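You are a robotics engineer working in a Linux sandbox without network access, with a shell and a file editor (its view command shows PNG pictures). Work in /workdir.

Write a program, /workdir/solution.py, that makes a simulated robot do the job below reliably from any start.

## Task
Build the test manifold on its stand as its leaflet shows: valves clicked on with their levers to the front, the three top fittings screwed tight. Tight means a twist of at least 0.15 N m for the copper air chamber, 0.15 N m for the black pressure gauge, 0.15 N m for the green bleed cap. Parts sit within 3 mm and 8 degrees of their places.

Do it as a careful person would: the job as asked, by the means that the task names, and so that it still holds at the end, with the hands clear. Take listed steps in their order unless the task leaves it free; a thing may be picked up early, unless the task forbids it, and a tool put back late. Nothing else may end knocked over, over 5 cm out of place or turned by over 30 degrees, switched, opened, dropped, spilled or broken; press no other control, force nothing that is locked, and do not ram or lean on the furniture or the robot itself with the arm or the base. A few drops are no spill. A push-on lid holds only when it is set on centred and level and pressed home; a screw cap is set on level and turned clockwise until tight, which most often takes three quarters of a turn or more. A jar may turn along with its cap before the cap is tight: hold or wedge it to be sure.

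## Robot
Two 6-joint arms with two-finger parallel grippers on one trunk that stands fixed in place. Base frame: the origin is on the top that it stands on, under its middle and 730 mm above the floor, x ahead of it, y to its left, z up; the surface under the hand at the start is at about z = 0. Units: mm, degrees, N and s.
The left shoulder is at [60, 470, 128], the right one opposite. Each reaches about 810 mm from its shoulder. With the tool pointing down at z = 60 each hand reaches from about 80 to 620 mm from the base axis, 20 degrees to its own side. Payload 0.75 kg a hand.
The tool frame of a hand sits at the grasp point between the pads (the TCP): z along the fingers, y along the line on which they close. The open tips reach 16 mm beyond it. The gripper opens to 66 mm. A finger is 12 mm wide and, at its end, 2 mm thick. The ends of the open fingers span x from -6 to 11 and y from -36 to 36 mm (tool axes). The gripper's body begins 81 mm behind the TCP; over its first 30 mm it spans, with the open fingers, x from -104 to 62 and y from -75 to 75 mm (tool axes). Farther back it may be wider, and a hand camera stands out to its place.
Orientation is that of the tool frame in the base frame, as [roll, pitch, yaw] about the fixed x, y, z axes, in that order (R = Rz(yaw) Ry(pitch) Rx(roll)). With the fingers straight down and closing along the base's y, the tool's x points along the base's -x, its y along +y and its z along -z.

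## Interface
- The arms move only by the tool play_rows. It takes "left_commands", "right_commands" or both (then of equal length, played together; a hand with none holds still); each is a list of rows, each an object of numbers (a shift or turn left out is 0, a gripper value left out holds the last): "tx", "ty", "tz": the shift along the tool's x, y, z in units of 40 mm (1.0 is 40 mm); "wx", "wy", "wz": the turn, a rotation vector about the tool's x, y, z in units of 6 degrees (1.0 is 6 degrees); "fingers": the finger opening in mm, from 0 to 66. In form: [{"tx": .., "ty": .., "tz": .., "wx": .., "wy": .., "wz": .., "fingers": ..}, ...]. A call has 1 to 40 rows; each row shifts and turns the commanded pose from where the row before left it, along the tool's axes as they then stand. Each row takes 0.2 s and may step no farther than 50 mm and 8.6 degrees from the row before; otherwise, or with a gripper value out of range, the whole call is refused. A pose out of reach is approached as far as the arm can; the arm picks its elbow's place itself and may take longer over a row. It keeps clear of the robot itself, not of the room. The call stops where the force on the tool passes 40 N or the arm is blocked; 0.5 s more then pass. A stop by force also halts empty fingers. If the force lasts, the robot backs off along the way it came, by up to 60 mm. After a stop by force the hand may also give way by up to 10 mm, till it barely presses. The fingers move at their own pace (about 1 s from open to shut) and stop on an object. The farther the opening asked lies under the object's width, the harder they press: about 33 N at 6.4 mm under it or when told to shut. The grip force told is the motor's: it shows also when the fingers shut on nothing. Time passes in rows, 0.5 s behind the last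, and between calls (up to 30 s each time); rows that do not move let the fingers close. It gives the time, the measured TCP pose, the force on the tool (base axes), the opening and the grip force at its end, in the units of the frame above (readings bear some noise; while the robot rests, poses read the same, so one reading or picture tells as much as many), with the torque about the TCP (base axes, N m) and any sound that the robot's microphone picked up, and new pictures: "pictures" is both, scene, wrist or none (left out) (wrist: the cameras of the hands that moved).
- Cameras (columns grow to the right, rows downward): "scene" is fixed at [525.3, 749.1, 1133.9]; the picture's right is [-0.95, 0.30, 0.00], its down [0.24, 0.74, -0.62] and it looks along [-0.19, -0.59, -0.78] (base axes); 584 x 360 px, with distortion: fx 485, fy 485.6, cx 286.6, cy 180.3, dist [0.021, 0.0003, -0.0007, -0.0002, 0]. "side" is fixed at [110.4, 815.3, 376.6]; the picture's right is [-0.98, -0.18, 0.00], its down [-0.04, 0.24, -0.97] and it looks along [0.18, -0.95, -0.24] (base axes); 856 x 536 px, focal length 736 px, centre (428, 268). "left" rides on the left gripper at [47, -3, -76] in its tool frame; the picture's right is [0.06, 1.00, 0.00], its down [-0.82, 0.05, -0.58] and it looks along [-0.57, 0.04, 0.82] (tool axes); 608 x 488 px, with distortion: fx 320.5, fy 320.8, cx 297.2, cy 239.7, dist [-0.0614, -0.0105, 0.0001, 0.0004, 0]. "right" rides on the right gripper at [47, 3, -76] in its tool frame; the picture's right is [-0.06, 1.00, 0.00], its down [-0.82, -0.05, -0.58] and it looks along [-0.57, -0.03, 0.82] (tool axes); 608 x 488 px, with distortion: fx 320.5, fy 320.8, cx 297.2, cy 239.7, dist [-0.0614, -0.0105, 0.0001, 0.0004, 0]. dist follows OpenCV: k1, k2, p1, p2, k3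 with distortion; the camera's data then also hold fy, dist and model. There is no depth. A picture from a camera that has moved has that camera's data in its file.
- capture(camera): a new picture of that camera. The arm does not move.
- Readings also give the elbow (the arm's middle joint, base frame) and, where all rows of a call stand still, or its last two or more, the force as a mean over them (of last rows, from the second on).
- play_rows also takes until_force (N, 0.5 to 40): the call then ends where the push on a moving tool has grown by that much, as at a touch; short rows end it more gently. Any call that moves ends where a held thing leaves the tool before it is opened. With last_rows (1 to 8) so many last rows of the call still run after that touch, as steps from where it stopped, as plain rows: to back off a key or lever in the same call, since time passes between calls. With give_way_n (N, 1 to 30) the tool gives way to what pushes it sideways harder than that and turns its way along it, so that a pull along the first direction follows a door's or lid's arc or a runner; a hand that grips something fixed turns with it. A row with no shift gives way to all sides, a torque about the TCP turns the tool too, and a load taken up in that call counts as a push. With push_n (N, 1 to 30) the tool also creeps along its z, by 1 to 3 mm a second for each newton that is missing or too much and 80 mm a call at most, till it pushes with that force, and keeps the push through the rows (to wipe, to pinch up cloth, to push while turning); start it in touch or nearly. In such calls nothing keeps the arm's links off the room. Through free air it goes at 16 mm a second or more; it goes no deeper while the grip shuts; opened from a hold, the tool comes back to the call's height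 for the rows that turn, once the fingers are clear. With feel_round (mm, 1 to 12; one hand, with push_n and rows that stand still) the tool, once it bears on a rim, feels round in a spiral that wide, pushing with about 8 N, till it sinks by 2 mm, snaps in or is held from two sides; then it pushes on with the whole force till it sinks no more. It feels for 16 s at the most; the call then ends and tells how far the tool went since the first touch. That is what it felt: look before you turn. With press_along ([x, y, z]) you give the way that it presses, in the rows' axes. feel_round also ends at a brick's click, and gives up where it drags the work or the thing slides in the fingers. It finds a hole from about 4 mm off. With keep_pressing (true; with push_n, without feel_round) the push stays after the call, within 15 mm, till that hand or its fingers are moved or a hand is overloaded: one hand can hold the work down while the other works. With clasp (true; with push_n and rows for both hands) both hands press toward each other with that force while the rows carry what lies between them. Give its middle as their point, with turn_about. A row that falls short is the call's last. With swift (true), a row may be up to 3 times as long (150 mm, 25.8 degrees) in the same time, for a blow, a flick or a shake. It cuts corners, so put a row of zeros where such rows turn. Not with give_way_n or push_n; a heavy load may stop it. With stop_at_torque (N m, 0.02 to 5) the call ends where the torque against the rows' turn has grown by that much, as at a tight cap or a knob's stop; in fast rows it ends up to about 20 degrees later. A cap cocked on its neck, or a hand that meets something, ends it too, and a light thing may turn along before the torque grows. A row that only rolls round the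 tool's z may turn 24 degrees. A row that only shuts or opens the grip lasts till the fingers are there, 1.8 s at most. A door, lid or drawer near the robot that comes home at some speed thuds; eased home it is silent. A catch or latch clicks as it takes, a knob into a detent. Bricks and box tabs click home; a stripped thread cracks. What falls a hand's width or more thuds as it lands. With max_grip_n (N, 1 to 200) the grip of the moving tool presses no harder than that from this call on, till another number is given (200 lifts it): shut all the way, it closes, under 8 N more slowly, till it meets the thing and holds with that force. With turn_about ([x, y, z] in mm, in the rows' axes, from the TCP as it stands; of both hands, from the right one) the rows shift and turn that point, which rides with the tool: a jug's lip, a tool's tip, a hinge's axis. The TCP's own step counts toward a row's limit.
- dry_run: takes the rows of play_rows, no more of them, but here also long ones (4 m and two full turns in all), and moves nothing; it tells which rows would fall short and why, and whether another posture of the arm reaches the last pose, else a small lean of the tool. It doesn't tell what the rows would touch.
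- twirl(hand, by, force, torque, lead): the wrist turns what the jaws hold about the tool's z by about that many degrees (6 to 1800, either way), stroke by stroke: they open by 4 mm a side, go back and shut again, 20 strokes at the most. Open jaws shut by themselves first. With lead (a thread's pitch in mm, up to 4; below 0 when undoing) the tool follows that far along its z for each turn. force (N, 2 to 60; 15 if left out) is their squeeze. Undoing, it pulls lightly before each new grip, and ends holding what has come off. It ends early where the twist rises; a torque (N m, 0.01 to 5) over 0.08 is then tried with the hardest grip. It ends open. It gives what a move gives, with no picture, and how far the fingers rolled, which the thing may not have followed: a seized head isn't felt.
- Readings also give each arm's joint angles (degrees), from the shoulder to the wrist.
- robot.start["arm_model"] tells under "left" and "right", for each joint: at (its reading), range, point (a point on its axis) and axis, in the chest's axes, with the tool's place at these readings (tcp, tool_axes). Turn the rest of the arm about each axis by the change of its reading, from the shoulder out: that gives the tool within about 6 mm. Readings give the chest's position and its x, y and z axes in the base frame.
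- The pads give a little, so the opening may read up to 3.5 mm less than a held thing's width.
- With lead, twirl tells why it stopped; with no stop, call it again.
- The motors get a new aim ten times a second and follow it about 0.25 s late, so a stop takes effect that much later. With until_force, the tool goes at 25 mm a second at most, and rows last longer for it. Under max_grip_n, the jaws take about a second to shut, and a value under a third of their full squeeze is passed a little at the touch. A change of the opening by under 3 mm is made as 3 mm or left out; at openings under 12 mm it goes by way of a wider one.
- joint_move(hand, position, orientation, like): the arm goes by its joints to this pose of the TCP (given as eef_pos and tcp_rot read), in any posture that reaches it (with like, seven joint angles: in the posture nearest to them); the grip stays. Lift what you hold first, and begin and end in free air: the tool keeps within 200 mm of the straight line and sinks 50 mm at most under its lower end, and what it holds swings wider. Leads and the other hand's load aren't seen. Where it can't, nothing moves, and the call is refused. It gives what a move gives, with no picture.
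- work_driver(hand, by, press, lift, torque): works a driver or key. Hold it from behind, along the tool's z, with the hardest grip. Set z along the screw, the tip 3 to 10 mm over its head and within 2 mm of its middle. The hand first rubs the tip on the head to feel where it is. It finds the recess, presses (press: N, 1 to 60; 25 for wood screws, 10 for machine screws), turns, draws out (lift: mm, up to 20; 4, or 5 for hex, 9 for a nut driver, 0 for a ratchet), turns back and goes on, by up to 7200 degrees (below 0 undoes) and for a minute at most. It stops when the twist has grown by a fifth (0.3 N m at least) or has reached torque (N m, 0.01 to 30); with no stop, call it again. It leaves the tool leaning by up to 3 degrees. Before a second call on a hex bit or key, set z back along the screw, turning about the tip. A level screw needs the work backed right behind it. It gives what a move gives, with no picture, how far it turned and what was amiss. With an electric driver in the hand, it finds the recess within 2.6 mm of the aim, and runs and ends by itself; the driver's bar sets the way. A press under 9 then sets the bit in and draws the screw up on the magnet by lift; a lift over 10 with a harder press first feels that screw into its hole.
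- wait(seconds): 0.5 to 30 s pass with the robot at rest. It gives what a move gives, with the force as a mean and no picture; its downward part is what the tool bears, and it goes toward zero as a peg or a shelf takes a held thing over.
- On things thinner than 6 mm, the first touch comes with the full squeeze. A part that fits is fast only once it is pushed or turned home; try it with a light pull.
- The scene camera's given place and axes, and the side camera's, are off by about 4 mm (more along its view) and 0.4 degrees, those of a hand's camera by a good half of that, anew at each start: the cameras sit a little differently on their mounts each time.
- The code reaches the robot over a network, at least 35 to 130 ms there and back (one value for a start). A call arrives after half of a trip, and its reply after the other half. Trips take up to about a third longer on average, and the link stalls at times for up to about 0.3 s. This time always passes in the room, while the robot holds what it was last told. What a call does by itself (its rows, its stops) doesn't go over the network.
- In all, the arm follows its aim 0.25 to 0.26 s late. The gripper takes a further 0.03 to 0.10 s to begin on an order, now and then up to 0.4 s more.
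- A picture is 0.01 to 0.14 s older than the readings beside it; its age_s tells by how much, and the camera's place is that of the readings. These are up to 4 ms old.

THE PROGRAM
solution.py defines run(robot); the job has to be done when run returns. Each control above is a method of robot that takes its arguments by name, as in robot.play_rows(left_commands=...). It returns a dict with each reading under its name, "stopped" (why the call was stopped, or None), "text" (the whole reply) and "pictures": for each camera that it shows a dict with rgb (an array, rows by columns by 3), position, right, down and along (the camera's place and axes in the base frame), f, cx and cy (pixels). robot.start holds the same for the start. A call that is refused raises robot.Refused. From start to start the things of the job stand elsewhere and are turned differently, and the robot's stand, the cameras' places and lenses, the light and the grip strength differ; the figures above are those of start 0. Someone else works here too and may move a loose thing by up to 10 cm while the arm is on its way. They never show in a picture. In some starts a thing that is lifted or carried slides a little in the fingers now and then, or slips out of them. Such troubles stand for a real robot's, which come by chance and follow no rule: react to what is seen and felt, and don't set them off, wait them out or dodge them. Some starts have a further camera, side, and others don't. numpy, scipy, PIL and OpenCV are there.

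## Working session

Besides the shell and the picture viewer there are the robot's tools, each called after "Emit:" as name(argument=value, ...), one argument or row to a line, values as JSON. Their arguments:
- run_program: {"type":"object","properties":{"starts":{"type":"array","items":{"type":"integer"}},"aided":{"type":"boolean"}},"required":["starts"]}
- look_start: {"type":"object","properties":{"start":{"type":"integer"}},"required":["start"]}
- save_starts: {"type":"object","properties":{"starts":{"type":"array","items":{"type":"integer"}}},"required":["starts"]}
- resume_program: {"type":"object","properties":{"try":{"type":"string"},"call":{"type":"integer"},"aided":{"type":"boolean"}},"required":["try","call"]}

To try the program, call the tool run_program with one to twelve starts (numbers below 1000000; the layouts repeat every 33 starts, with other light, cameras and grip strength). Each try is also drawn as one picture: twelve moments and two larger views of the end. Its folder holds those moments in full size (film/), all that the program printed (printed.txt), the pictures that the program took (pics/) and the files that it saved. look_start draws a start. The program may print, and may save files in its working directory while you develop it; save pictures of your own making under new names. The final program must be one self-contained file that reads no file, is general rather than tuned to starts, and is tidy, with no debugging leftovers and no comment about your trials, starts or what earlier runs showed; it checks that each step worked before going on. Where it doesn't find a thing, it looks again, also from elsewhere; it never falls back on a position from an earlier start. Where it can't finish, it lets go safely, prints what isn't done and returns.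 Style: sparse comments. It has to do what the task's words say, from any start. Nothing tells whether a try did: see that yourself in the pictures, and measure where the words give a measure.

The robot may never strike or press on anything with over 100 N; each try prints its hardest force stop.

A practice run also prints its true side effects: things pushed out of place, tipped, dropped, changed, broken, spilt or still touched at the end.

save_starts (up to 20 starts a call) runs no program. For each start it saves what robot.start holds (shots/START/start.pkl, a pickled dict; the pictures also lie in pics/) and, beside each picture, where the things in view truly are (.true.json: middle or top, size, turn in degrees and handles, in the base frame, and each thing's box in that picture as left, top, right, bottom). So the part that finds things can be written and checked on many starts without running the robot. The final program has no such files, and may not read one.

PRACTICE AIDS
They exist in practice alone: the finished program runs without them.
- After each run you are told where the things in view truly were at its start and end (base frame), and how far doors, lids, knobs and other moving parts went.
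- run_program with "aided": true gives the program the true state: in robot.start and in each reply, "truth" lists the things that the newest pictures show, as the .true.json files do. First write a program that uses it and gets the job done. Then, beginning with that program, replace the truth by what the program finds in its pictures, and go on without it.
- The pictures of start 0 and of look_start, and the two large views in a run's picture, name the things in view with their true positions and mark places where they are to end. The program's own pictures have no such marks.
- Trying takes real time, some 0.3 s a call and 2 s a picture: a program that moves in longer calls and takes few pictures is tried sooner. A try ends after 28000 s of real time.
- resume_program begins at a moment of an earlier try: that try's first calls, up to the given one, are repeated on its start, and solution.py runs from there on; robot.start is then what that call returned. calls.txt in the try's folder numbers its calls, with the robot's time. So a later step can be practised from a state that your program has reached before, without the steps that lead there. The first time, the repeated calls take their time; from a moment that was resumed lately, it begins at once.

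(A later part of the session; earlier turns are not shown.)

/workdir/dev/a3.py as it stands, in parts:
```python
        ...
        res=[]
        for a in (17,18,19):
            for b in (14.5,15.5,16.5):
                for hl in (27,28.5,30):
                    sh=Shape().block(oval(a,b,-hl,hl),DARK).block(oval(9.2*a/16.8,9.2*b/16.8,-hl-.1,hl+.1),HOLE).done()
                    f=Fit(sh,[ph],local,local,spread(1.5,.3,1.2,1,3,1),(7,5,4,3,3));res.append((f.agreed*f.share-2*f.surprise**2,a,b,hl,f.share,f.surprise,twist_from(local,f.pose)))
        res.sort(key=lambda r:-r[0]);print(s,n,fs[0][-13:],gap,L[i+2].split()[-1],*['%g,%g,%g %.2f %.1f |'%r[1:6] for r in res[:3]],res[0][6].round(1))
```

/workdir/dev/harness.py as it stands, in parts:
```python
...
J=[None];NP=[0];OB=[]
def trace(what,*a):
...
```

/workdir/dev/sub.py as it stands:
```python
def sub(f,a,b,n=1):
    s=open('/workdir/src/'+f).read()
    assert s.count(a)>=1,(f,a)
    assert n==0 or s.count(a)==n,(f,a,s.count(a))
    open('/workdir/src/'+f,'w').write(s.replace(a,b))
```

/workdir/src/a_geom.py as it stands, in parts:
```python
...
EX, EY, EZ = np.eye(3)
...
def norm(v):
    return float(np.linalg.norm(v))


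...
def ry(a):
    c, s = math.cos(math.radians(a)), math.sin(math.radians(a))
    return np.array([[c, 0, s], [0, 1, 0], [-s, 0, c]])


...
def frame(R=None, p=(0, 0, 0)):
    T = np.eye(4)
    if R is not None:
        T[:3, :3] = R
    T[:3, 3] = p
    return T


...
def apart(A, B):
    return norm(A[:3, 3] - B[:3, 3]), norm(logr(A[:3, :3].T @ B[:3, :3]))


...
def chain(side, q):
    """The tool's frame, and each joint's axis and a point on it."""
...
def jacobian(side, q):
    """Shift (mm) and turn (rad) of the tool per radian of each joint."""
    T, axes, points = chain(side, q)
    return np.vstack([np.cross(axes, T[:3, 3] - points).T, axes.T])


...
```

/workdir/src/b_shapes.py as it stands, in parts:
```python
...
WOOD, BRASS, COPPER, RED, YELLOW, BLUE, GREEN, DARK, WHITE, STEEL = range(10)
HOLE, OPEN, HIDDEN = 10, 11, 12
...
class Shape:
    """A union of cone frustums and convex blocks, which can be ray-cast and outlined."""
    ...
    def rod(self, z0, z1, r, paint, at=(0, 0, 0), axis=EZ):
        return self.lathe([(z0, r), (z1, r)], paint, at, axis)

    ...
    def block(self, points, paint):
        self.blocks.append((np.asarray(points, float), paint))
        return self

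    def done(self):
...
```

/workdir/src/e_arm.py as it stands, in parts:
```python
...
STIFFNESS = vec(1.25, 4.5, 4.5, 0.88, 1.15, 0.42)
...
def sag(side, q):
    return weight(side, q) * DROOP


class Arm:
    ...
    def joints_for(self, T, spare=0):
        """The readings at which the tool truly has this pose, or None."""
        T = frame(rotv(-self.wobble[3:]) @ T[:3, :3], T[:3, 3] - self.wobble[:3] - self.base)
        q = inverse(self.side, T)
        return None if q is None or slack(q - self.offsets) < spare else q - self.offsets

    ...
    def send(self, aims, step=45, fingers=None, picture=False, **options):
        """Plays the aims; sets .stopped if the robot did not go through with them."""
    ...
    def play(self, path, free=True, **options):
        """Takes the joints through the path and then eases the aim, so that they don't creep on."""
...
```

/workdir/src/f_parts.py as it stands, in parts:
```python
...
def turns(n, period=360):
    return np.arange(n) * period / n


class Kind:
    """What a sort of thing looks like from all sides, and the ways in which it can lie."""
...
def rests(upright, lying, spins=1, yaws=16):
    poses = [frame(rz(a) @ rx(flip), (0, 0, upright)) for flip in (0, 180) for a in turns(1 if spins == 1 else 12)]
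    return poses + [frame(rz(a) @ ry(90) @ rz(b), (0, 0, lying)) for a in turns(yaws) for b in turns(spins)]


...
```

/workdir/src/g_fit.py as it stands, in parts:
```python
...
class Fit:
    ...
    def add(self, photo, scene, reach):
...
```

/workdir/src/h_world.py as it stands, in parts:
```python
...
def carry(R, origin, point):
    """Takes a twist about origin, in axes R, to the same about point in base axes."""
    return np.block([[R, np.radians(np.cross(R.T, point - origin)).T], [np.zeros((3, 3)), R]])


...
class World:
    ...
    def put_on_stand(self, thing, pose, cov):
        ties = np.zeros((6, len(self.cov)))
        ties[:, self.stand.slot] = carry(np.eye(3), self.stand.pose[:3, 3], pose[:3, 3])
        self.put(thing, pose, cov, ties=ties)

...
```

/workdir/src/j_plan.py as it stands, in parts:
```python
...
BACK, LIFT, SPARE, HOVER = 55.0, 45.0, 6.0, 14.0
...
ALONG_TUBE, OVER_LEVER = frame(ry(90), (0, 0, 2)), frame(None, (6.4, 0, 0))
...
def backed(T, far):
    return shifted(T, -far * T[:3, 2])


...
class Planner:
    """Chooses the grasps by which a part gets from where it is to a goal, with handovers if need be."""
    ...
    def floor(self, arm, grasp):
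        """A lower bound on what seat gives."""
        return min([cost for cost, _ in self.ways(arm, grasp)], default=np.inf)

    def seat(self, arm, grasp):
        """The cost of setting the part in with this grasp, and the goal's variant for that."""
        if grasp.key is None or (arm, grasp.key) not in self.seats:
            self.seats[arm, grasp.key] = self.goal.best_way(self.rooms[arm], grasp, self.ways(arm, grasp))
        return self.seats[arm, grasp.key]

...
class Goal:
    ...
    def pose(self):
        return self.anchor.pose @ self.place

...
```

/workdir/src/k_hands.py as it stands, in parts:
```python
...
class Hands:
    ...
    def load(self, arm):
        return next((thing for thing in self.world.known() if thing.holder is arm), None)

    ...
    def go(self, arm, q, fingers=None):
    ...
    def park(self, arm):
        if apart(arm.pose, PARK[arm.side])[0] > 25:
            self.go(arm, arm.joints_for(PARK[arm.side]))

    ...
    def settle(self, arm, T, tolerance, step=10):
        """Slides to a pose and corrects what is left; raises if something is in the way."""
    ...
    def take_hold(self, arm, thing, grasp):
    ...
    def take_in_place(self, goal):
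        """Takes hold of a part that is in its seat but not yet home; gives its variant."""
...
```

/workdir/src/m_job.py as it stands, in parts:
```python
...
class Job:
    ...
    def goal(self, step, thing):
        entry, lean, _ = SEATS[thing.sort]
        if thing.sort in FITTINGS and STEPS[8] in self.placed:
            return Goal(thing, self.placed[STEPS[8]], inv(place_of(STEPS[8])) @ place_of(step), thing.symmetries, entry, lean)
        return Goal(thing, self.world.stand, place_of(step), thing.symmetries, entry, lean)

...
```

```bash
cd /workdir/dev; export OMP_NUM_THREADS=1 OPENBLAS_NUM_THREADS=1; sed -i 's/for a in (17,18,19)/for a in (16.8,17.6,18.4)/; s/for b in (14.5,15.5,16.5)/for b in (12.5,13,13.5,14,14.5,15,15.5)/; s/for hl in (27,28.5,30)/for hl in (27,28.3)/; s/-2\*f.surprise\*\*2/-1.*f.surprise**2/' a3.py; python a3.py
```

```text
0 381 /427_left.png 28.0 2.5 16.8,14.5,27 0.84 1.0 | 17.6,14.5,27 0.83 1.4 | 17.6,15,27 0.91 2.4 | [ 1.2 -0.   0.8  0.1 -0.1  0.1]
0 446 494_right.png 26.2 4.8 17.6,13.5,27 0.94 2.3 | 16.8,13,27 0.84 1.7 | 16.8,13.5,27 0.86 2.0 | [ 1.   0.2  2.5 -0.1  0.2 -0.1]
1 366 410_right.png 25.9 3.3 16.8,14.5,28.3 0.94 1.9 | 17.6,14,27 0.91 1.3 | 17.6,14.5,27 0.93 1.6 | [-0.2  0.2  2.  -0.5 -0.8 -0.2]
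1 404 /450_left.png 28.1 3.1 16.8,14.5,27 0.79 1.2 | 17.6,14.5,27 0.79 1.8 | 16.8,14.5,28.3 0.79 2.1 | [ 0.7  0.2  1.1 -0.2 -0.1  0.1]
13 362 407_right.png 25.3 5.3 17.6,13,27 0.90 1.7 | 16.8,13,28.3 0.89 2.0 | 16.8,13,27 0.88 1.2 | [-0.8  0.3  1.5 -0.  -0.4 -0.2]
13 437 /484_left.png 26.8 4.4 17.6,13.5,27 0.75 1.2 | 17.6,14,27 0.82 2.2 | 16.8,13.5,27 0.75 1.0 | [ 1.   0.1  1.1  0.2 -1.2 -0.2]
3 337 381_right.png 26.9 3.2 17.6,14,27 0.85 1.5 | 16.8,14,28.3 0.85 1.7 | 16.8,13.5,28.3 0.78 1.1 | [-1.1  0.2  1.3  0.  -0.3  0. ]
3 653 706_right.png 27.7 1.6 16.8,15,28.3 0.98 1.6 | 16.8,15.5,28.3 1.00 2.3 | 16.8,15,27 0.96 0.8 | [-0.1  0.2  1.6 -0.1 -1.7  0.1]
6 355 400_right.png 27.3 4.3 16.8,13.5,28.3 0.57 2.0 | 17.6,13.5,28.3 0.53 1.9 | 17.6,13.5,27 0.54 2.0 | [ 1.6  0.4 -0.4 -0.4  2.4  0. ]
6 398 445_right.png 27.3 2.4 16.8,15,27 0.97 1.5 | 16.8,15,28.3 0.97 2.5 | 16.8,14.5,28.3 0.93 2.0 | [-0.3  0.3  1.3 -0.2 -0.5 -0.1]
6 441 490_right.png 32.2 4.4 17.6,12.5,27 0.04 0.2 | 17.6,13,27 0.05 0.3 | 16.8,13,27 0.04 0.2 | [-0.2  0.   0.  -0.  -0.2  0. ]
7 491 542_right.png 24.3 3.8 16.8,13,27 0.86 2.5 | 17.6,13,27 0.81 2.1 | 16.8,13.5,27 0.83 2.4 | [ 3.   0.4  0.2  0.   0.2 -0.1]
8 569 621_right.png 26.9 4.3 17.6,14,27 0.89 2.0 | 16.8,14,28.3 0.88 2.0 | 16.8,13.5,28.3 0.80 1.4 | [-1.4  0.1  2.   0.  -0.3 -0.3]
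9 471 /521_left.png 25.2 6.3 17.6,13,27 0.81 1.3 | 16.8,13,28.3 0.81 1.7 | 17.6,13.5,27 0.87 2.1 | [-0.2  0.1  1.5  0.  -0.6  0. ]
```

```bash
cd /workdir; awk '/checkpoint step8/{f=1} /checkpoint step9/{f=0} f' runs/029_start0/log.txt | cut -c1-150 | sed -n '10,62p'; echo; awk '/call 728/{f=1} /checkpoint step9/{f=0} f' runs/029_start0/log.txt | cut -c1-150 | grep -v '^  push' | head -20
```

```text
  error sleeve 2 0.28 0.06 0.13
  error sleeve 1 2.36 0.12 1.03
  pick header 1.5 left (13.1, -23, 105, 0, 18)
  photo 80 sight call 493 header 0.62/229/2.0
TROUBLE Trouble('things have moved') call 493 ['install', 'fetch', 'take']
checkpoint trouble 493 961.0 real 1413 cpu 138
  pick header 2.07 left (13.1, -23, 105, 0, 17)
  photo 81 sight call 497 header* 0.71/229/0.3
  grip header 26.2 25.5 33.0
  photo 82 load call 509 header 0.65/146/2.8
  onward 1.11 (12.8, 0, -90, 0, 0) [ -3.04  -7.76 -30.73] [0.35 0.85 0.4 ]
  photo 83 load call 512 header 0.67/139/3.0
  photo 84 load call 514 header 0.76/129/2.9
  photo 85 load call 518 header 0.66/137/2.1
  grip header 25.6 26.6 33.2
  photo 86 load call 529 header 0.65/200/3.0
  photo 87 load call 530 header 0.52/123/1.4
  onward 0.01 None [ 2.46 -0.21 10.61] [ 0.03 -0.05 -1.  ]
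checkpoint hover 532 1053.0 real 1531 cpu 142
  peck (0, 0)
  photo 88 load call 535 header 0.60/123/1.0
  push 0 28.1 [-3.    1.51] [-0.  0.] [ 3.11  4.07 -2.63]
  push 0.0 25.2 [-1.44  0.73] [-0.  0.] [ 3.8   5.08 -2.05]
  push 0 25.4 [-0.78 -0.27] [-0.  0.] [ 3.3   4.85 -2.38]
  push 0.0 24.88 [-0.78 -0.29] [-0. -0.] [ 3.43  5.05 -2.07]
  push 1.5 23.85 [-0.7  -0.51] [-0. -0.] [ 3.47  4.96 -0.51]
  push 1.5 23.82 [-1.35 -0.84] [ 0.   -0.01] [ 0.84  2.24 -2.16]
  push 0 26.65 [-2.13 -1.92] [ 0.01 -0.  ] [-1.51 -2.06 -6.35]
  push 3.0 27.4 [-1.96 -2.87] [0. 0.] [-1.99 -2.59 -5.97]
  push 4.5 26.53 [-0.23 -2.73] [-0.  0.] [-2.52 -3.22 -5.8 ]
  push 4.5 25.66 [-0.11 -2.71] [0. 0.] [-3.21 -3.92 -5.99]
  push 4.5 25.43 [ 0.96 -1.23] [-0.  0.] [-3.2  -4.43 -6.81]
  push 0 30.37 [ 2.18 -0.48] [-0. -0.] [-2.38 -3.84 -6.46]
  push 6.0 28.37 [2.5  0.82] [-0. -0.] [ 0.13  0.42 -3.22]
  push 6.0 23.58 [ 0.65 -0.9 ] [0.   0.01] [-0.2  -0.35 -4.3 ]
  peck (0, 0)
  push 0 30.21 [-0.53 -0.25] [-0.   -0.01] [-2.26 -3.14 -6.18]
  push 1.5 31.14 [ 0.13 -0.22] [-0. -0.] [-2.99 -4.24 -6.43]
  push 3.0 30.66 [ 0.49 -0.21] [0. 0.] [-3.07 -4.24 -6.17]
  push 4.5 30.63 [0.87 0.36] [-0.  0.] [-1.58 -2.32 -5.37]
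  push 6.0 30.44 [1.82 1.79] [-0. -0.] [ 0.83  0.86 -2.9 ]
  peck (0, 0)
  photo 89 load call 560 pipe3 0.89/20/0.3 red 0.95/104/0.7 yellow 0.86/108/0.4 blue 0.92/72/0.8 sleeve1 0.93/43/0.9 sleeve2 0.92/64/0.4 header 0.87/1
  photo 90 load call 561 header 0.65/123/1.5
  push 0 36.67 [-1.17 -0.45] [-0.   -0.01] [-2.84 -3.68 -6.31]
  push 1.5 35.73 [-1.11 -0.25] [0. 0.] [-3.42 -4.63 -6.83]
  push 1.5 35.43 [-1.11  0.06] [0. 0.] [-2.92 -3.89 -6.64]
  push 3.0 35.52 [-0.16  1.48] [-0. -0.] [-1.13 -1.76 -4.05]
  push 4.5 32.25 [-0.58  0.34] [0.01 0.01] [-1.53 -2.64 -5.3 ]
  push 3.75 30.83 [0.78 2.17] [0. 0.] [ 0.69  1.09 -2.68]
  push 3.75 25.88 [0.64 2.89] [0. 0.] [ 2.24  3.2  -2.36]
  push 3.0 20.76 [0.98 2.65] [0.01 0.01] [ 3.69  4.78 -1.99]
  push 2.25 20.09 [1.42 2.08] [-0.01 -0.01] [ 2.77  3.67 -2.29]

TROUBLE Trouble('the header does not go in') call 728 ['install', 'enter']
checkpoint trouble 728 1296.8 real 1889 cpu 152
  photo 105 load call 732 header 0.65/118/2.2
  onward 0.05 None [10.31 -0.18 11.26] [ 0.11 -0.02 -0.99]
checkpoint hover 734 1307.1 real 1904 cpu 153
  peck (0, 0)
  photo 106 load call 737 header 0.64/118/0.5
  peck (0, 0)
  peck (0, 0)
  photo 107 load call 756 pipe3 0.90/22/0.4 red 0.91/101/0.6 yellow 0.84/110/0.4 blue 0.90/72/0.6 sleeve1 0.93/43/0.5 sleeve2 0.95/63/0.3 header 0.87/
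  photo 108 load call 757 header 0.63/121/1.7
  photo 109 load call 772 pipe2 0.96/41/1.7 red 0.97/102/0.9 yellow 0.86/110/0.7 blue 0.90/72/0.4 sleeve1 0.93/43/0.3 sleeve2 0.94/63/1.2 header 0.84/
  photo 110 load call 773 header 0.61/119/1.4
  entered 13.56 [-0.58 -2.75]
  photo 111 sight call 782 header 0.84/124/1.6
  error header 1.36 2.15 1.54
```

```bash
cd /workdir/dev; export OMP_NUM_THREADS=1 OPENBLAS_NUM_THREADS=1; cat > a1.py <<'E'
from lib import *
import pickle,glob
for f in glob.glob('/workdir/runs/*/aim.pkl'):
    out=pickle.load(open(f,'rb'));print(f);A=[];B=[];C=[]
    def flush():
        a,b=np.array(A),np.array(B)
        print(' slope',np.array([np.polyfit(b[:,k],a[:,k],1)[0] for k in range(6)]).round(2),'sd raw',a.std(0).round(2),'resid',(a-b).std(0).round(2),'mean',(a-b).mean(0).round(2))
        c=np.array(C);print('   cart raw',c[:,0].std(0).round(1),'resid',c[:,1].std(0).round(1),'diff',(np.diff(c[:,1],axis=0).std(0)/1.414).round(1));A.clear();B.clear();C.clear()
    for o in out:
        if o is None:
            if A: flush()
            continue
        k,q0,q,aim,got,F,M,_,_=o
        if abs(got-q).max()>2.4: continue
        T,axes,points=chain('right',got)
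        s=-((np.cross(T[:3,3]-points,F)/1000+M)*axes).sum(1)/STIFFNESS
        A.append(aim-got-sag('right',got));B.append(s);J=jacobian('right',got)[:3]*np.pi/180;C.append([J@A[-1],J@(A[-1]-s)])
E
python a1.py
```

```text
/workdir/runs/028_start0/aim.pkl
 slope [ 0.91 -5.73  1.71 -0.39 -0.12  2.35] sd raw [0.22 0.74 0.61 0.17 0.36 0.28] resid [0.19 0.82 0.45 0.2  1.   0.24] mean [ 0.25 -0.59  0.    0.05  0.1   0.06]
   cart raw [2.5 1.2 5.1] resid [1.5 2.2 8.8] diff [1.5 2.5 9.5]
 slope [ 1.65 -5.95  1.74 -0.08 -0.14  2.04] sd raw [0.24 0.67 0.68 0.09 0.39 0.29] resid [0.2  0.75 0.59 0.11 1.01 0.22] mean [ 0.08 -0.69  0.17  0.03 -0.17 -0.06]
   cart raw [2.  1.7 3.4] resid [1.3 1.5 4.9] diff [1.5 1.5 5.4]
 slope [ 2.26 -0.98  2.29  0.16 -0.23  2.85] sd raw [0.28 0.51 0.47 0.08 0.22 0.29] resid [0.22 0.52 0.32 0.1  0.54 0.23] mean [ 0.13  0.01 -0.13  0.14 -0.03  0.12]
   cart raw [1.8 1.9 2.5] resid [1.3 1.1 2.8] diff [0.9 1.1 3. ]
 slope [ 3.79 -2.75  2.77  0.07 -0.04  2.88] sd raw [0.31 0.3  0.4  0.05 0.18 0.33] resid [0.28 0.31 0.3  0.13 0.3  0.28] mean [-0.23 -0.34  0.17 -0.    0.05 -0.07]
   cart raw [1.7 1.1 1.7] resid [0.7 0.7 1.2] diff [0.8 0.5 1.3]
 slope [ 0.8  -0.82  2.18 -0.14 -0.09  2.45] sd raw [0.27 0.57 0.5  0.13 0.24 0.28] resid [0.24 0.58 0.36 0.18 0.56 0.23] mean [ 0.17 -0.08  0.19 -0.22 -0.19  0.16]
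   cart raw [2.2 1.9 2.8] resid [0.7 1.6 3.6] diff [0.5 1.7 3.8]
/workdir/runs/028_start4/aim.pkl
 slope [ 1.29 -7.44  3.5   0.3  -0.45  2.62] sd raw [0.23 0.93 1.11 0.11 0.73 0.3 ] resid [0.21 1.01 0.98 0.11 1.34 0.26] mean [ 0.13  0.15  0.76  0.02 -0.62  0.05]
   cart raw [2.1 1.9 3.4] resid [1.4 1.5 4.9] diff [1.2 1.5 5.6]
 slope [ 2.49  1.    2.13  0.08 -0.12  2.32] sd raw [0.3  0.52 0.44 0.04 0.19 0.3 ] resid [0.25 0.52 0.29 0.09 0.52 0.24] mean [ 0.06 -0.16  0.21 -0.1  -0.15  0.17]
   cart raw [2.  2.  2.8] resid [1.3 1.1 2.9] diff [1.  1.1 2.9]
 slope [ 3.87 -1.7   3.12 -0.06 -0.16  3.13] sd raw [0.47 0.35 0.49 0.08 0.21 0.45] resid [0.44 0.36 0.37 0.16 0.34 0.4 ] mean [-0.08  0.19 -0.66 -0.    0.37 -0.1 ]
   cart raw [2.  1.5 2. ] resid [1.2 1.1 1.4] diff [0.9 0.7 1.3]
 slope [ 0.6  -0.02  2.17 -0.19 -0.02  2.71] sd raw [0.27 0.54 0.49 0.15 0.18 0.31] resid [0.27 0.55 0.33 0.19 0.52 0.25] mean [ 0.03 -0.09  0.01 -0.08  0.04  0.17]
   cart raw [2.2 1.9 3.3] resid [0.7 1.8 3.8] diff [0.7 1.9 4. ]
```

```bash
cd /workdir/dev; export OMP_NUM_THREADS=1 OPENBLAS_NUM_THREADS=1; cat > a1.py <<'E'
from lib import *
import pickle,glob
for f in glob.glob('/workdir/runs/*/aim.pkl'):
    out=pickle.load(open(f,'rb'));print(f);A=[];B=[];C=[]
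    def flush():
        a,b=np.array(A),np.array(B)
        X=np.c_[b,np.ones(len(b))];co=np.linalg.lstsq(X,a,rcond=None)[0];r=a-X@co
        print(' sd',a.std(0).round(2),'->',r.std(0).round(2),'tau sd',b.std(0).round(2),'diag corr',np.array([np.corrcoef(a[:,k],b[:,k])[0,1] for k in range(6)]).round(2))
        c=np.array(C);print('   cart',c.std(0).round(1),'->',(c-X@np.linalg.lstsq(X,c,rcond=None)[0]).std(0).round(1));A.clear();B.clear();C.clear()
    for o in out:
        if o is None:
            if A: flush()
            continue
        k,q0,q,aim,got,F,M,_,_=o
        if abs(got-q).max()>2.4: continue
        T,axes,points=chain('right',got)
        s=-((np.cross(T[:3,3]-points,F)/1000+M)*axes).sum(1)
        A.append(aim-got-sag('right',got));B.append(s);J=jacobian('right',got)[:3]*np.pi/180;C.append(J@A[-1])
E
python a1.py
```

```text
/workdir/runs/028_start0/aim.pkl
 sd [0.22 0.74 0.61 0.17 0.36 0.28] -> [0.14 0.24 0.36 0.15 0.31 0.19] tau sd [0.13 0.43 1.2  0.06 0.96 0.03] diag corr [ 0.45 -0.73  0.74 -0.17 -0.29  0.62]
   cart [2.5 1.2 5.1] -> [1.2 0.7 1.3]
 sd [0.24 0.67 0.68 0.09 0.39 0.29] -> [0.12 0.3  0.52 0.09 0.33 0.14] tau sd [0.11 0.41 0.95 0.04 0.95 0.05] diag corr [ 0.6  -0.8   0.54 -0.04 -0.29  0.76]
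   cart [2.  1.7 3.4] -> [0.8 0.7 0.9]
 sd [0.28 0.51 0.47 0.08 0.22 0.29] -> [0.12 0.15 0.18 0.07 0.13 0.11] tau sd [0.11 0.26 0.81 0.07 0.47 0.04] diag corr [ 0.72 -0.11  0.88  0.17 -0.43  0.83]
   cart [1.8 1.9 2.5] -> [0.8 0.7 0.8]
 sd [0.31 0.3  0.4  0.05 0.18 0.33] -> [0.18 0.15 0.18 0.04 0.17 0.22] tau sd [0.07 0.14 0.58 0.11 0.27 0.04] diag corr [ 0.69 -0.28  0.89  0.17 -0.05  0.75]
   cart [1.7 1.1 1.7] -> [0.5 0.6 0.8]
 sd [0.27 0.57 0.5  0.13 0.24 0.28] -> [0.17 0.17 0.26 0.12 0.22 0.17] tau sd [0.19 0.31 0.87 0.1  0.54 0.03] diag corr [ 0.46 -0.1   0.84 -0.13 -0.17  0.67]
   cart [2.2 1.9 2.8] -> [0.7 1.1 1. ]
/workdir/runs/028_start4/aim.pkl
 sd [0.23 0.93 1.11 0.11 0.73 0.3 ] -> [0.18 0.43 0.75 0.1  0.61 0.2 ] tau sd [0.1  0.43 0.95 0.04 0.94 0.03] diag corr [ 0.45 -0.76  0.67  0.13 -0.5   0.62]
   cart [2.1 1.9 3.4] -> [1.2 1.1 1.3]
 sd [0.3  0.52 0.44 0.04 0.19 0.3 ] -> [0.16 0.14 0.17 0.04 0.16 0.14] tau sd [0.11 0.27 0.83 0.07 0.5  0.04] diag corr [ 0.72  0.11  0.9   0.17 -0.28  0.74]
   cart [2.  2.  2.8] -> [0.8 0.9 1.1]
 sd [0.47 0.35 0.49 0.08 0.21 0.45] -> [0.33 0.22 0.21 0.07 0.18 0.32] tau sd [0.08 0.15 0.61 0.11 0.27 0.04] diag corr [ 0.52 -0.16  0.87 -0.08 -0.17  0.66]
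   cart [2.  1.5 2. ] -> [0.9 0.9 0.7]
 sd [0.27 0.54 0.49 0.15 0.18 0.31] -> [0.15 0.14 0.22 0.13 0.17 0.17] tau sd [0.16 0.29 0.88 0.09 0.55 0.04] diag corr [ 0.28 -0.    0.87 -0.14 -0.05  0.79]
   cart [2.2 1.9 3.3] -> [0.6 1.1 1.2]
```

```bash
cd /workdir/dev; export OMP_NUM_THREADS=1 OPENBLAS_NUM_THREADS=1; cat > a1.py <<'E'
from lib import *
import pickle,glob
for f in glob.glob('/workdir/runs/*/aim.pkl'):
    out=pickle.load(open(f,'rb'));print(f);A=[];B=[];C=[];E=[]
    def flush():
        a,b=np.array(A),np.array(B);a=a-a.mean(0);b=b-b.mean(0)
        print(' F sd',a.std(0).round(2),'pred sd',b.std(0).round(2),'slope',((a*b).sum(0)/(b*b).sum(0)).round(2),'corr',((a*b).mean(0)/a.std(0)/b.std(0)).round(2), 'cart',np.std(C,0).round(1),'->',np.std(E,0).round(1),np.mean(E,0).round(1))
        A.clear();B.clear();C.clear();E.clear()
    for o in out:
        if o is None:
            if A: flush()
            continue
        k,q0,q,aim,got,F,M,_,_=o
        if abs(got-q).max()>2.4: continue
        J=jacobian('right',got)[:3]/1000;d=aim-got-sag('right',got)
        A.append(F);B.append(-np.linalg.pinv(J.T)@(STIFFNESS*d))
        Jc=J*1000*np.pi/180;C.append(Jc@d);E.append(Jc@(d+J.T@F/STIFFNESS*[1,1,1,0,0,0]))
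E
python a1.py
```

```text
/workdir/runs/028_start0/aim.pkl
 F sd [2.56 4.35 1.2 ] pred sd [6.08 9.74 3.17] slope [ 0.38  0.4  -0.29] corr [ 0.9   0.89 -0.77] cart [2.5 1.2 5.1] -> [2.1 0.8 7.6] [-3.   0.2  5.9]
 F sd [3.16 3.85 2.7 ] pred sd [5.05 6.03 2.37] slope [ 0.46  0.46 -0.72] corr [ 0.73  0.73 -0.64] cart [2.  1.7 3.4] -> [1.7 1.5 5.1] [-2.1 -1.6  4.9]
 F sd [1.8  1.77 0.9 ] pred sd [4.76 4.68 3.76] slope [ 0.35  0.35 -0.02] corr [ 0.93  0.93 -0.09] cart [1.8 1.9 2.5] -> [1.3 1.3 2.9] [-0.6  1.3  0.6]
 F sd [1.25 0.74 0.98] pred sd [4.05 2.27 3.03] slope [0.28 0.26 0.12] corr [0.9  0.78 0.39] cart [1.7 1.1 1.7] -> [1.2 0.9 1.2] [-0.7 -1.3  0.3]
 F sd [2.38 1.09 1.01] pred sd [7.93 2.57 3.22] slope [ 0.27  0.38 -0.05] corr [ 0.91  0.88 -0.17] cart [2.2 1.9 2.8] -> [1.8 1.3 3.3] [-0.6  0.4 -0.3]
/workdir/runs/028_start4/aim.pkl
 F sd [3.13 3.82 2.88] pred sd [7.36 8.89 2.1 ] slope [ 0.35  0.36 -0.32] corr [ 0.83  0.84 -0.23] cart [2.1 1.9 3.4] -> [2.  1.8 5.1] [ 0.5  2.2 -4.9]
 F sd [1.83 1.76 0.9 ] pred sd [4.6  4.53 3.97] slope [0.37 0.36 0.03] corr [0.94 0.93 0.14] cart [2.  2.  2.8] -> [1.3 1.4 2.9] [-0.5 -0.5  0. ]
 F sd [1.24 0.8  1.06] pred sd [4.81 2.84 3.51] slope [0.21 0.22 0.17] corr [0.8  0.8  0.56] cart [2.  1.5 2. ] -> [1.6 1.3 1.4] [1.6 0.5 2.7]
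 F sd [2.49 1.12 0.99] pred sd [7.44 2.35 3.4 ] slope [ 0.31  0.43 -0.02] corr [ 0.94  0.9  -0.05] cart [2.2 1.9 3.3] -> [1.7 1.5 3.5] [-0.3 -0.3  0.6]
```

```bash
cd /workdir; awk '/checkpoint step6/{f=1} /checkpoint step7/{f=0} f' runs/029_start3/log.txt | cut -c1-170 | sed -n '6,48p'; echo ...; awk '/call 544/{f=1} /checkpoint step7/{f=0} f' runs/029_start3/log.txt | cut -c1-150 | tail -32
```

```text
  onward 0.04 None [  5.11  -0.98 -27.6 ] [-0.21  0.03  0.98]
checkpoint hover 338 677.2 real 1074 cpu 104
  peck (0, 0)
  photo 53 load call 342 pipe1 0.94/53/1.1 pipe2 0.75/44/1.5 pipe3 0.59/42/1.9 red 0.83/107/0.5 yellow 0.85/82/1.0 blue 0.88/67/0.6 sleeve1* 0.94/60/2.3
  photo 54 load call 343 pipe1 0.92/12/0.2 red 0.96/107/0.8 sleeve1* 0.58/81/1.3
  push 0 94.12 [ 1.71 -0.45] [0.   0.01] [1.78 1.94 1.15]
  push 0.0 89.7 [1.28 0.02] [0. 0.] [2.19 2.41 0.89]
  push 0.0 85.86 [ 0.58 -0.08] [ 0.01 -0.  ] [2.27 1.88 1.01]
  push 0.0 85.87 [0.85 0.18] [0.01 0.  ] [1.77 1.35 1.15]
  push 1.5 85.05 [-2.   -0.61] [-0. -0.] [-0.21 -0.15 -0.01]
  push 0 85.95 [-2.55 -1.01] [-0.01 -0.01] [-1.26 -2.   -1.18]
  push 1.5 86.38 [-1.14  0.33] [-0.  0.] [ 0.58 -0.09  1.04]
  push 3.0 86.09 [-0.49  1.33] [0. 0.] [0.4  0.73 1.04]
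  push 4.5 84.27 [-1.38  0.02] [-0. -0.] [0.26 0.22 1.36]
  push 0 85.47 [-1.28 -0.18] [-0. -0.] [-2.13 -1.95 -1.42]
  push 0 85.87 [-0.64  0.82] [-0.  0.] [-0.98 -1.04 -0.8 ]
  push 4.5 85.37 [-0.53  0.82] [-0.  0.] [-0.09 -0.08  1.08]
  push 6.0 83.06 [-0.57  0.82] [-0. -0.] [-0.38  0.18  0.91]
  peck (0, 0)
  push 0 86.48 [1.87 1.4 ] [0.01 0.  ] [1.04 1.98 1.04]
  push 1.5 85.77 [1.23 0.49] [0. 0.] [1.17 1.56 1.04]
  push 3.0 83.84 [ 0.29 -0.79] [ 0.   -0.01] [1.33 1.84 0.87]
  push 3.0 82.22 [ 0.18 -1.22] [-0.   -0.01] [1.55 1.38 1.38]
  push 0 81.69 [-0.16  0.46] [-0.01  0.  ] [0.65 1.57 0.31]
  push 3.0 77.77 [ 1.19 -0.19] [-0. -0.] [1.49 1.96 1.85]
  push 2.25 76.8 [2.11 0.44] [0.01 0.01] [2.39 2.29 5.32]
  push 2.25 76.28 [ 1.35 -0.69] [0. 0.] [1.96 1.9  4.83]
  push 0 74.72 [1.77 0.05] [0.01 0.01] [1.54 1.47 5.88]
  push 0 74.59 [ 0.63 -1.43] [0. 0.] [0.45 0.56 2.65]
  push 0 72.97 [-0.14 -1.96] [ 0. -0.] [-0.22 -0.33  0.13]
  push 0 72.89 [-1.5  -1.09] [-0.01  0.  ] [-0.86 -1.26 -0.44]
  push 0 72.89 [-1.5  -0.89] [-0.01  0.  ] [-1.42 -1.84 -0.88]
  photo 55 load call 372 pipe1 1.00/40/1.0 pipe2 0.75/44/0.6 pipe3 0.58/41/0.9 red 0.84/108/0.9 yellow 0.80/82/0.7 blue 0.93/64/0.5 sleeve1 0.97/62/2.8
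  photo 56 load call 373 pipe1 0.87/14/1.2 red 0.87/109/0.9 sleeve1* 0.47/111/1.9
  entered 79.62 [-2.07  0.77]
  peck (0, 0)
  photo 57 load call 376 pipe1 0.92/53/1.5 pipe2 0.74/44/0.4 pipe3 0.66/41/0.6 red 0.83/108/0.6 yellow 0.82/82/0.9 blue 0.88/66/0.3 sleeve1 0.90/63/2.6
  photo 58 load call 377 pipe1 0.75/10/0.4 red 0.93/101/0.9 sleeve1* 0.65/109/1.4
  push 0 91.78 [-0.94 -0.04] [0. 0.] [1.32 1.29 0.4 ]
  push 1.5 90.17 [-0.94  0.08] [0. 0.] [1.63 1.79 1.01]
  push 1.5 90.68 [-1.94 -1.41] [-0. -0.] [0.18 0.04 0.51]
  push 3.0 90.88 [-1.68 -0.92] [-0.  0.] [-1.13 -2.09 -0.81]
  push 4.5 88.28 [-1.29 -0.19] [-0.   -0.01] [-2.58 -3.15 -1.66]
...
  push 2.25 77.0 [-0.56 -0.62] [-0.  0.] [0.35 0.45 0.44]
  peck (0, 0)
  push 0 88.21 [-0.18  0.36] [0.   0.01] [1.1  1.05 0.47]
  push 1.5 87.96 [ 1.12 -1.52] [ 0.01 -0.  ] [ 0.04 -0.81 -0.16]
  push 3.0 87.86 [ 1.27 -1.27] [ 0.01 -0.  ] [ 0.18 -0.18  0.88]
  push 4.5 87.49 [-0.44 -0.88] [-0. -0.] [ 0.06 -0.3   0.62]
  push 6.0 84.08 [-0.58 -0.84] [-0.01 -0.01] [-0.52 -1.   -0.05]
  push 0 85.08 [1.02 0.47] [-0. -0.] [-0.61 -1.27 -1.17]
  push 0 85.18 [0.82 0.27] [-0. -0.] [-0.2  -0.42 -0.91]
  push 5.25 81.58 [ 0.02 -0.03] [-0. -0.] [0.36 1.19 1.16]
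  peck (0, 0)
  photo 81 load call 621 pipe1 0.93/54/0.5 pipe2 0.82/44/0.2 pipe3 0.74/43/0.1 red 0.83/108/0.3 yellow 0.87/80/0.3 blue 0.87/69/0.2 sleeve1 0.53/43/0.
  photo 82 load call 622 pipe1 0.90/18/0.9 red 0.91/104/0.7 sleeve1 0.76/76/0.4
  push 0 92.04 [1.51 1.28] [0. 0.] [1.96 2.17 1.25]
  push 0.0 85.14 [1.48 1.13] [0. 0.] [2.03 2.62 1.21]
  push 0 80.53 [0.34 0.08] [ 0. -0.] [3.19 3.16 0.99]
  push 0.0 72.85 [0.32 0.14] [-0. -0.] [2.75 2.99 0.99]
  push 0 66.24 [ 0.03 -0.26] [-0. -0.] [1.81 1.8  0.82]
  photo 83 load call 628 pipe1 0.95/37/0.1 pipe2 0.81/44/0.2 pipe3 0.71/43/0.2 red 0.82/108/0.3 yellow 0.86/80/0.4 blue 0.87/69/0.1 sleeve1 0.52/42/0.
  photo 84 load call 629 pipe1 0.83/9/0.2 red 0.96/109/0.6 sleeve1 0.76/76/0.5
  entered 66.12 [-0.06 -0.33]
  push 0 52.06 [-0.35  1.3 ] [0.   0.01] [1.79 1.1  1.75]
  push 0 39.86 [-0.69  0.78] [0.   0.01] [0.47 0.58 1.74]
  push 0 27.95 [-0.93  0.36] [0. 0.] [ 0.01 -0.13  1.53]
  push 0 13.94 [-0.61  0.27] [-0.  0.] [-0.03  0.3   1.06]
  push 0 0.61 [0.61 1.39] [0. 0.] [-0.91 -0.71  5.14]
  push 0 -0.78 [0.32 1.78] [0. 0.] [-0.18 -0.42  6.48]
  push 0 -0.78 [0.32 1.68] [0. 0.] [0.39 0.54 7.85]
  push 4 -2.91 [-0.02  0.02] [ 0. -0.] [0.91 1.92 8.47]
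  push 4 -4.42 [-0.17 -0.03] [ 0. -0.] [0.79 1.82 8.85]
  photo 85 sight call 642 pipe1 0.95/41/0.5 red 0.95/60/0.2 sleeve1* 0.88/62/1.7
  error sleeve 1 0.22 -0.26 0.06
```

```bash
cd /workdir; rm -rf src_bak6; cp -r src src_bak6; cd dev; cat sub.py; cat > e1.py <<'E'
from sub import sub
# --- arm: partial anchoring
sub('e_arm',"""        self.lag, self.wear, self.mate = np.zeros(6), np.ones(6), None
""","""        self.lag, self.wear, self.doubt, self.mate = np.zeros(6), np.ones(6), 9.0, None
""")
sub('e_arm',"""        if self.stopped:
            self.anchor()

    def anchor(self):
        \"\"\"Takes the arm to hang freely from its aim.\"\"\"
        self.lag = np.zeros(6)
        self.aim = self.q + sag(self.side, self.q)
""","""        if self.stopped:
            self.aim, self.lag, self.doubt = self.q + sag(self.side, self.q), np.zeros(6), 2.0
""")
sub('e_arm',"""    def play(self, path, free=True, **options):""","""    def play(self, path, **options):""")
sub('e_arm',"""        reply = self.send(aims + [aims[-1]] * 2 + [aims[-1] - self.lag], **options)
        self.lag = np.zeros(6)
        if free:
            self.wear = np.clip(self.wear + 0.12 * telling * np.clip(path[-1] - self.q, -0.4, 0.4), 0.5, 1.6)
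            trace('rest', self.side, way, path[-1] - self.q)
            self.anchor()
        return reply
""","""        self.send(aims + [aims[-1]] * 2 + [aims[-1] - self.lag], **options)
        self.lag = np.zeros(6)
        if not self.stopped:
            self.wear = np.clip(self.wear + 0.12 * telling * np.clip(path[-1] - self.q, -0.4, 0.4), 0.5, 1.6)
            trace('rest', self.side, way, path[-1] - self.q)
            self.doubt += 0.12 + (norm(way) / 16) ** 2
            self.doubt /= 1 + self.doubt
            self.aim = self.aim + self.doubt * (self.q - path[-1])
""")
sub('e_arm',"""        self.send([self.q + sag(self.side, self.q)] * 3, step=8)
        self.anchor()
""","""        self.send([self.q + sag(self.side, self.q)] * 3, step=8)
        self.lag, self.doubt = np.zeros(6), self.doubt + 0.2
""")
# --- own base
sub('g_map',"Shape().rod(0, 40, 102, HIDDEN).rod(40, 135, 78, HIDDEN).done()","Shape().rod(0, 165, 103, HIDDEN).done()")
sub('i_room',"[45] * 14]","[45] * 13]")
sub('i_room',"LINK_MARKS[:5]","LINK_MARKS[:4]")
# --- squeezed sleeve
sub('f_parts',"""def oval(a, b, z0, z1):
    return [(a * math.cos(t), b * math.sin(t), z) for t in np.radians(turns(20)) for z in (z0, z1)]


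def make_kinds():
    held = Shape().block(oval(17, 15.5, -27, 27), DARK).block(oval(9.2, 8.4, -27.1, 27.1), HOLE)
""","""@functools.cache
def squeezed_sleeve(gap):
    \"\"\"A sleeve between fingers that stand so far apart.\"\"\"
    b = min(16.8, max(12.5, gap / 2 + 0.7))
    oval = np.array([((20.2 - b / 5) * math.cos(t), b * math.sin(t), z) for t in np.radians(turns(20)) for z in (-27.3, 27.3)])
    return Kind(Shape().block(oval, DARK).block(oval * (0.548, 0.548, 1.004), HOLE), [DARK], rests(27, 16))


def make_kinds():
""")
sub('f_parts',"""        'held sleeve': Kind(held, [DARK], rests(27, 16)),
""","")
sub('h_world',"""        self.held_kind = kinds.get('held ' + self.sort, self.free_kind)
""","")
sub('h_world',"return self.free_kind if self.holder is None else self.held_kind","return squeezed_sleeve(round(self.holder.gap)) if self.holder and self.sort == 'sleeve' else self.free_kind")
sub('h_world',"""    def put_on_stand(self, thing, pose, cov):
        ties = np.zeros((6, len(self.cov)))
        ties[:, self.stand.slot] = carry(np.eye(3), self.stand.pose[:3, 3], pose[:3, 3])
""","""    def put_on(self, anchor, thing, pose, cov):
        ties = np.zeros((6, len(self.cov)))
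        ties[:, anchor.slot] = carry(np.eye(3), anchor.pose[:3, 3], pose[:3, 3])
""")
# --- more lever grasps, penalties in place of barring
sub('j_plan',"ALONG_TUBE, OVER_LEVER = frame(ry(90), (0, 0, 2)), frame(None, (6.4, 0, 0))","ALONG_TUBE = frame(ry(90), (0, 0, 2))")
sub('j_plan',"""VALVE_GRIPS = [(np.eye(4), 13.3, [(25, 0), (-25, 0)]), (np.eye(4), 15.9, [(-2, 0)]), (OVER_LEVER, 22.3, [(0, 0.8)])]""",
"""VALVE_GRIPS = [(np.eye(4), 13.3, [(25, 0), (-25, 0)]), (np.eye(4), 15.9, [(-2, 0)]),
               (frame(None, 6.4 * EX), 22.3, [(0, 0.8)]), (frame(None, 7.7 * EX), 21.0, [(21, 0.9)])]""")
sub('j_plan',"axis is OVER_LEVER","axis[0, 3] > 0")
sub('j_plan',"goal, barred=(), more=()):","goal, failed=(), more=()):")
sub('j_plan',"self.goal, self.barred = world, thing, goal, barred","self.goal, self.failed = world, thing, goal, failed")
sub('j_plan',"""    def ways(self, arm, grasp):
        if grasp.key is None""","""    def price(self, arm, grasp):
        \"\"\"A grasp's own cost, raised where one like it has failed.\"\"\"
        return grasp.cost + sum(0.7 * max(0, 1 - sum(apart(grasp.pose, old.pose)) / 70)
                                for who, thing, old in self.failed if who is arm and thing is self.thing)

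    def ways(self, arm, grasp):
        if grasp.key is None""")
sub('j_plan',"costs = [(grasp.cost + self.floor(arm, grasp), grasp) for grasp in self.grasps]","costs = [(self.price(arm, grasp) + self.floor(arm, grasp), grasp) for grasp in self.grasps]")
sub('j_plan',"""            if floor < best[0] and grasp.cost + self.seat(arm, grasp)[0] < best[0]:
                best = (grasp.cost + self.seat(arm, grasp)[0], grasp)""","""            if floor < best[0] and self.price(arm, grasp) + self.seat(arm, grasp)[0] < best[0]:
                best = (self.price(arm, grasp) + self.seat(arm, grasp)[0], grasp)""")
sub('j_plan',"if (arm.mate, grasp.key) in self.barred or grasp.pose","if grasp.pose")
sub('j_plan',"cost = 1 + grasp.cost + 0.7 * (1","cost = 1 + self.price(arm.mate, grasp) + 0.7 * (1")
sub('j_plan',"q = None if (arm, grasp.key) in self.barred else arm.joints_for(T, 3)","q = arm.joints_for(T, 3)")
sub('j_plan',"cost = grasp.cost + (lean / 60)","cost = self.price(arm, grasp) + (lean / 60)")
sub('j_plan',"floors[arm] - grasp.cost)","floors[arm] - cost)")
sub('j_plan',"(grasp.width + SPARE, -0.5)):","(grasp.width + SPARE, -2.5)):")
sub('j_plan',"+ 3 * (gap < 1.5), opening","+ (3 - gap / 2) * (gap < 1.5), opening")
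sub('k_hands',"self.world, self.barred = world, set()","self.world, self.failed = world, []")
sub('k_hands',"""            self.barred.add((arm, grasp.key))
""","")
sub('k_hands',"""            self.barred.add((taker, grasp.key))
""","")
sub('k_hands',"Planner(self.world, goal, self.barred)","Planner(self.world, goal, self.failed)")
sub('k_hands',"""                self.barred.clear()
""","")
sub('k_hands',"""        T = thing.pose @ grasp.pose
        self.settle(arm, backed(T, 30), 2.0, 15)
        self.settle(arm, T, 1.2)
        self.take_hold(arm, thing, grasp)
""","""        T = thing.pose @ grasp.pose
        self.failed.append((arm, thing, grasp))
        self.settle(arm, backed(T, 30), 2.0, 15)
        self.settle(arm, T, 1.2)
        self.take_hold(arm, thing, grasp)
""")
sub('k_hands',"""        self.park(taker)
        self.go(giver""","""        self.failed.append((taker, thing, grasp))
        self.park(taker)
        self.go(giver""")
sub('k_hands',"""    def take_in_place(self, goal):
        \"\"\"Takes hold of a part that is in its seat but not yet home; gives its variant.\"\"\"
        thing = goal.thing
        planner = Planner(self.world, goal)
""","""    def take_in_place(self, goal, by_lever):
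        \"\"\"Takes hold of a part that is in its seat but not yet home; gives its variant.\"\"\"
        thing, planner = goal.thing, self.planner(goal)
        planner.grasps = [grasp for grasp in planner.grasps if grasp.flat == by_lever]
""")
sub('m_job',"self.hands.barred.clear()","self.hands.failed.clear()")
E
python e1.py; grep -n "barred\|anchor(\|put_on_stand\|free=" ../src/*.py; head -20 ../src/a_geom.py
```

```text
def sub(f,a,b,n=1):
    s=open('/workdir/src/'+f).read()
    assert s.count(a)>=1,(f,a)
    assert n==0 or s.count(a)==n,(f,a,s.count(a))
    open('/workdir/src/'+f,'w').write(s.replace(a,b))
../src/e_arm.py:124:            self.anchor()
../src/e_arm.py:126:    def anchor(self):
../src/e_arm.py:140:    def play(self, path, free=True, **options):
../src/e_arm.py:149:            self.anchor()
../src/e_arm.py:165:        self.anchor()
../src/h_world.py:96:    def put_on_stand(self, thing, pose, cov):
../src/j_plan.py:62:    def __init__(self, world, goal, barred=(), more=()):
../src/j_plan.py:64:        self.world, self.thing, self.goal, self.barred = world, thing, goal, barred
../src/j_plan.py:148:            if (arm.mate, grasp.key) in self.barred or grasp.pose[:3, 2] @ hold.pose[:3, 2] > 0.5:
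../src/j_plan.py:193:                q = None if (arm, grasp.key) in self.barred else arm.joints_for(T, 3)
../src/k_hands.py:22:        self.world, self.barred = world, set()
../src/k_hands.py:175:            self.barred.add((arm, grasp.key))
../src/k_hands.py:187:    def take(self, arm, thing, grasp, opening, still_free=lambda: True):
../src/k_hands.py:219:            self.barred.add((taker, grasp.key))
../src/k_hands.py:232:        return Planner(self.world, goal, self.barred)
../src/k_hands.py:241:                self.barred.clear()
../src/m_job.py:156:        world.put_on_stand(thing, world.stand.pose @ place_of(step), spread(0.6, 0.6, 0.3, 0.4, 0.4, 0.6))
../src/m_job.py:241:            self.hands.barred.clear()
import contextlib
import functools
import itertools
import math

import cv2
import numpy as np
from scipy import ndimage
from scipy.spatial import ConvexHull
from scipy.spatial.transform import Rotation

EX, EY, EZ = np.eye(3)
EYE6 = np.eye(6)
DOWN = np.diag([-1.0, 1.0, -1.0])


def vec(*a):
    return np.array(a, float)

Traceback (most recent call last):
  File "/workdir/dev/e1.py", line 3, in <module>
    sub('e_arm',"""        self.lag, self.wear, self.mate = np.zeros(6), np.ones(6), None
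    ~~~^^^^^^^^^^^^^^^^^^^^^^^^^^^^^^^^^^^^^^^^^^^^^^^^^^^^^^^^^^^^^^^^^^^^^^^^^^^^^^^^^^
  File "/workdir/dev/sub.py", line 2, in sub
    s=open('/workdir/src/'+f).read()
      ~~~~^^^^^^^^^^^^^^^^^^^
FileNotFoundError: [Errno 2] No such file or directory: '/workdir/src/e_arm'
```

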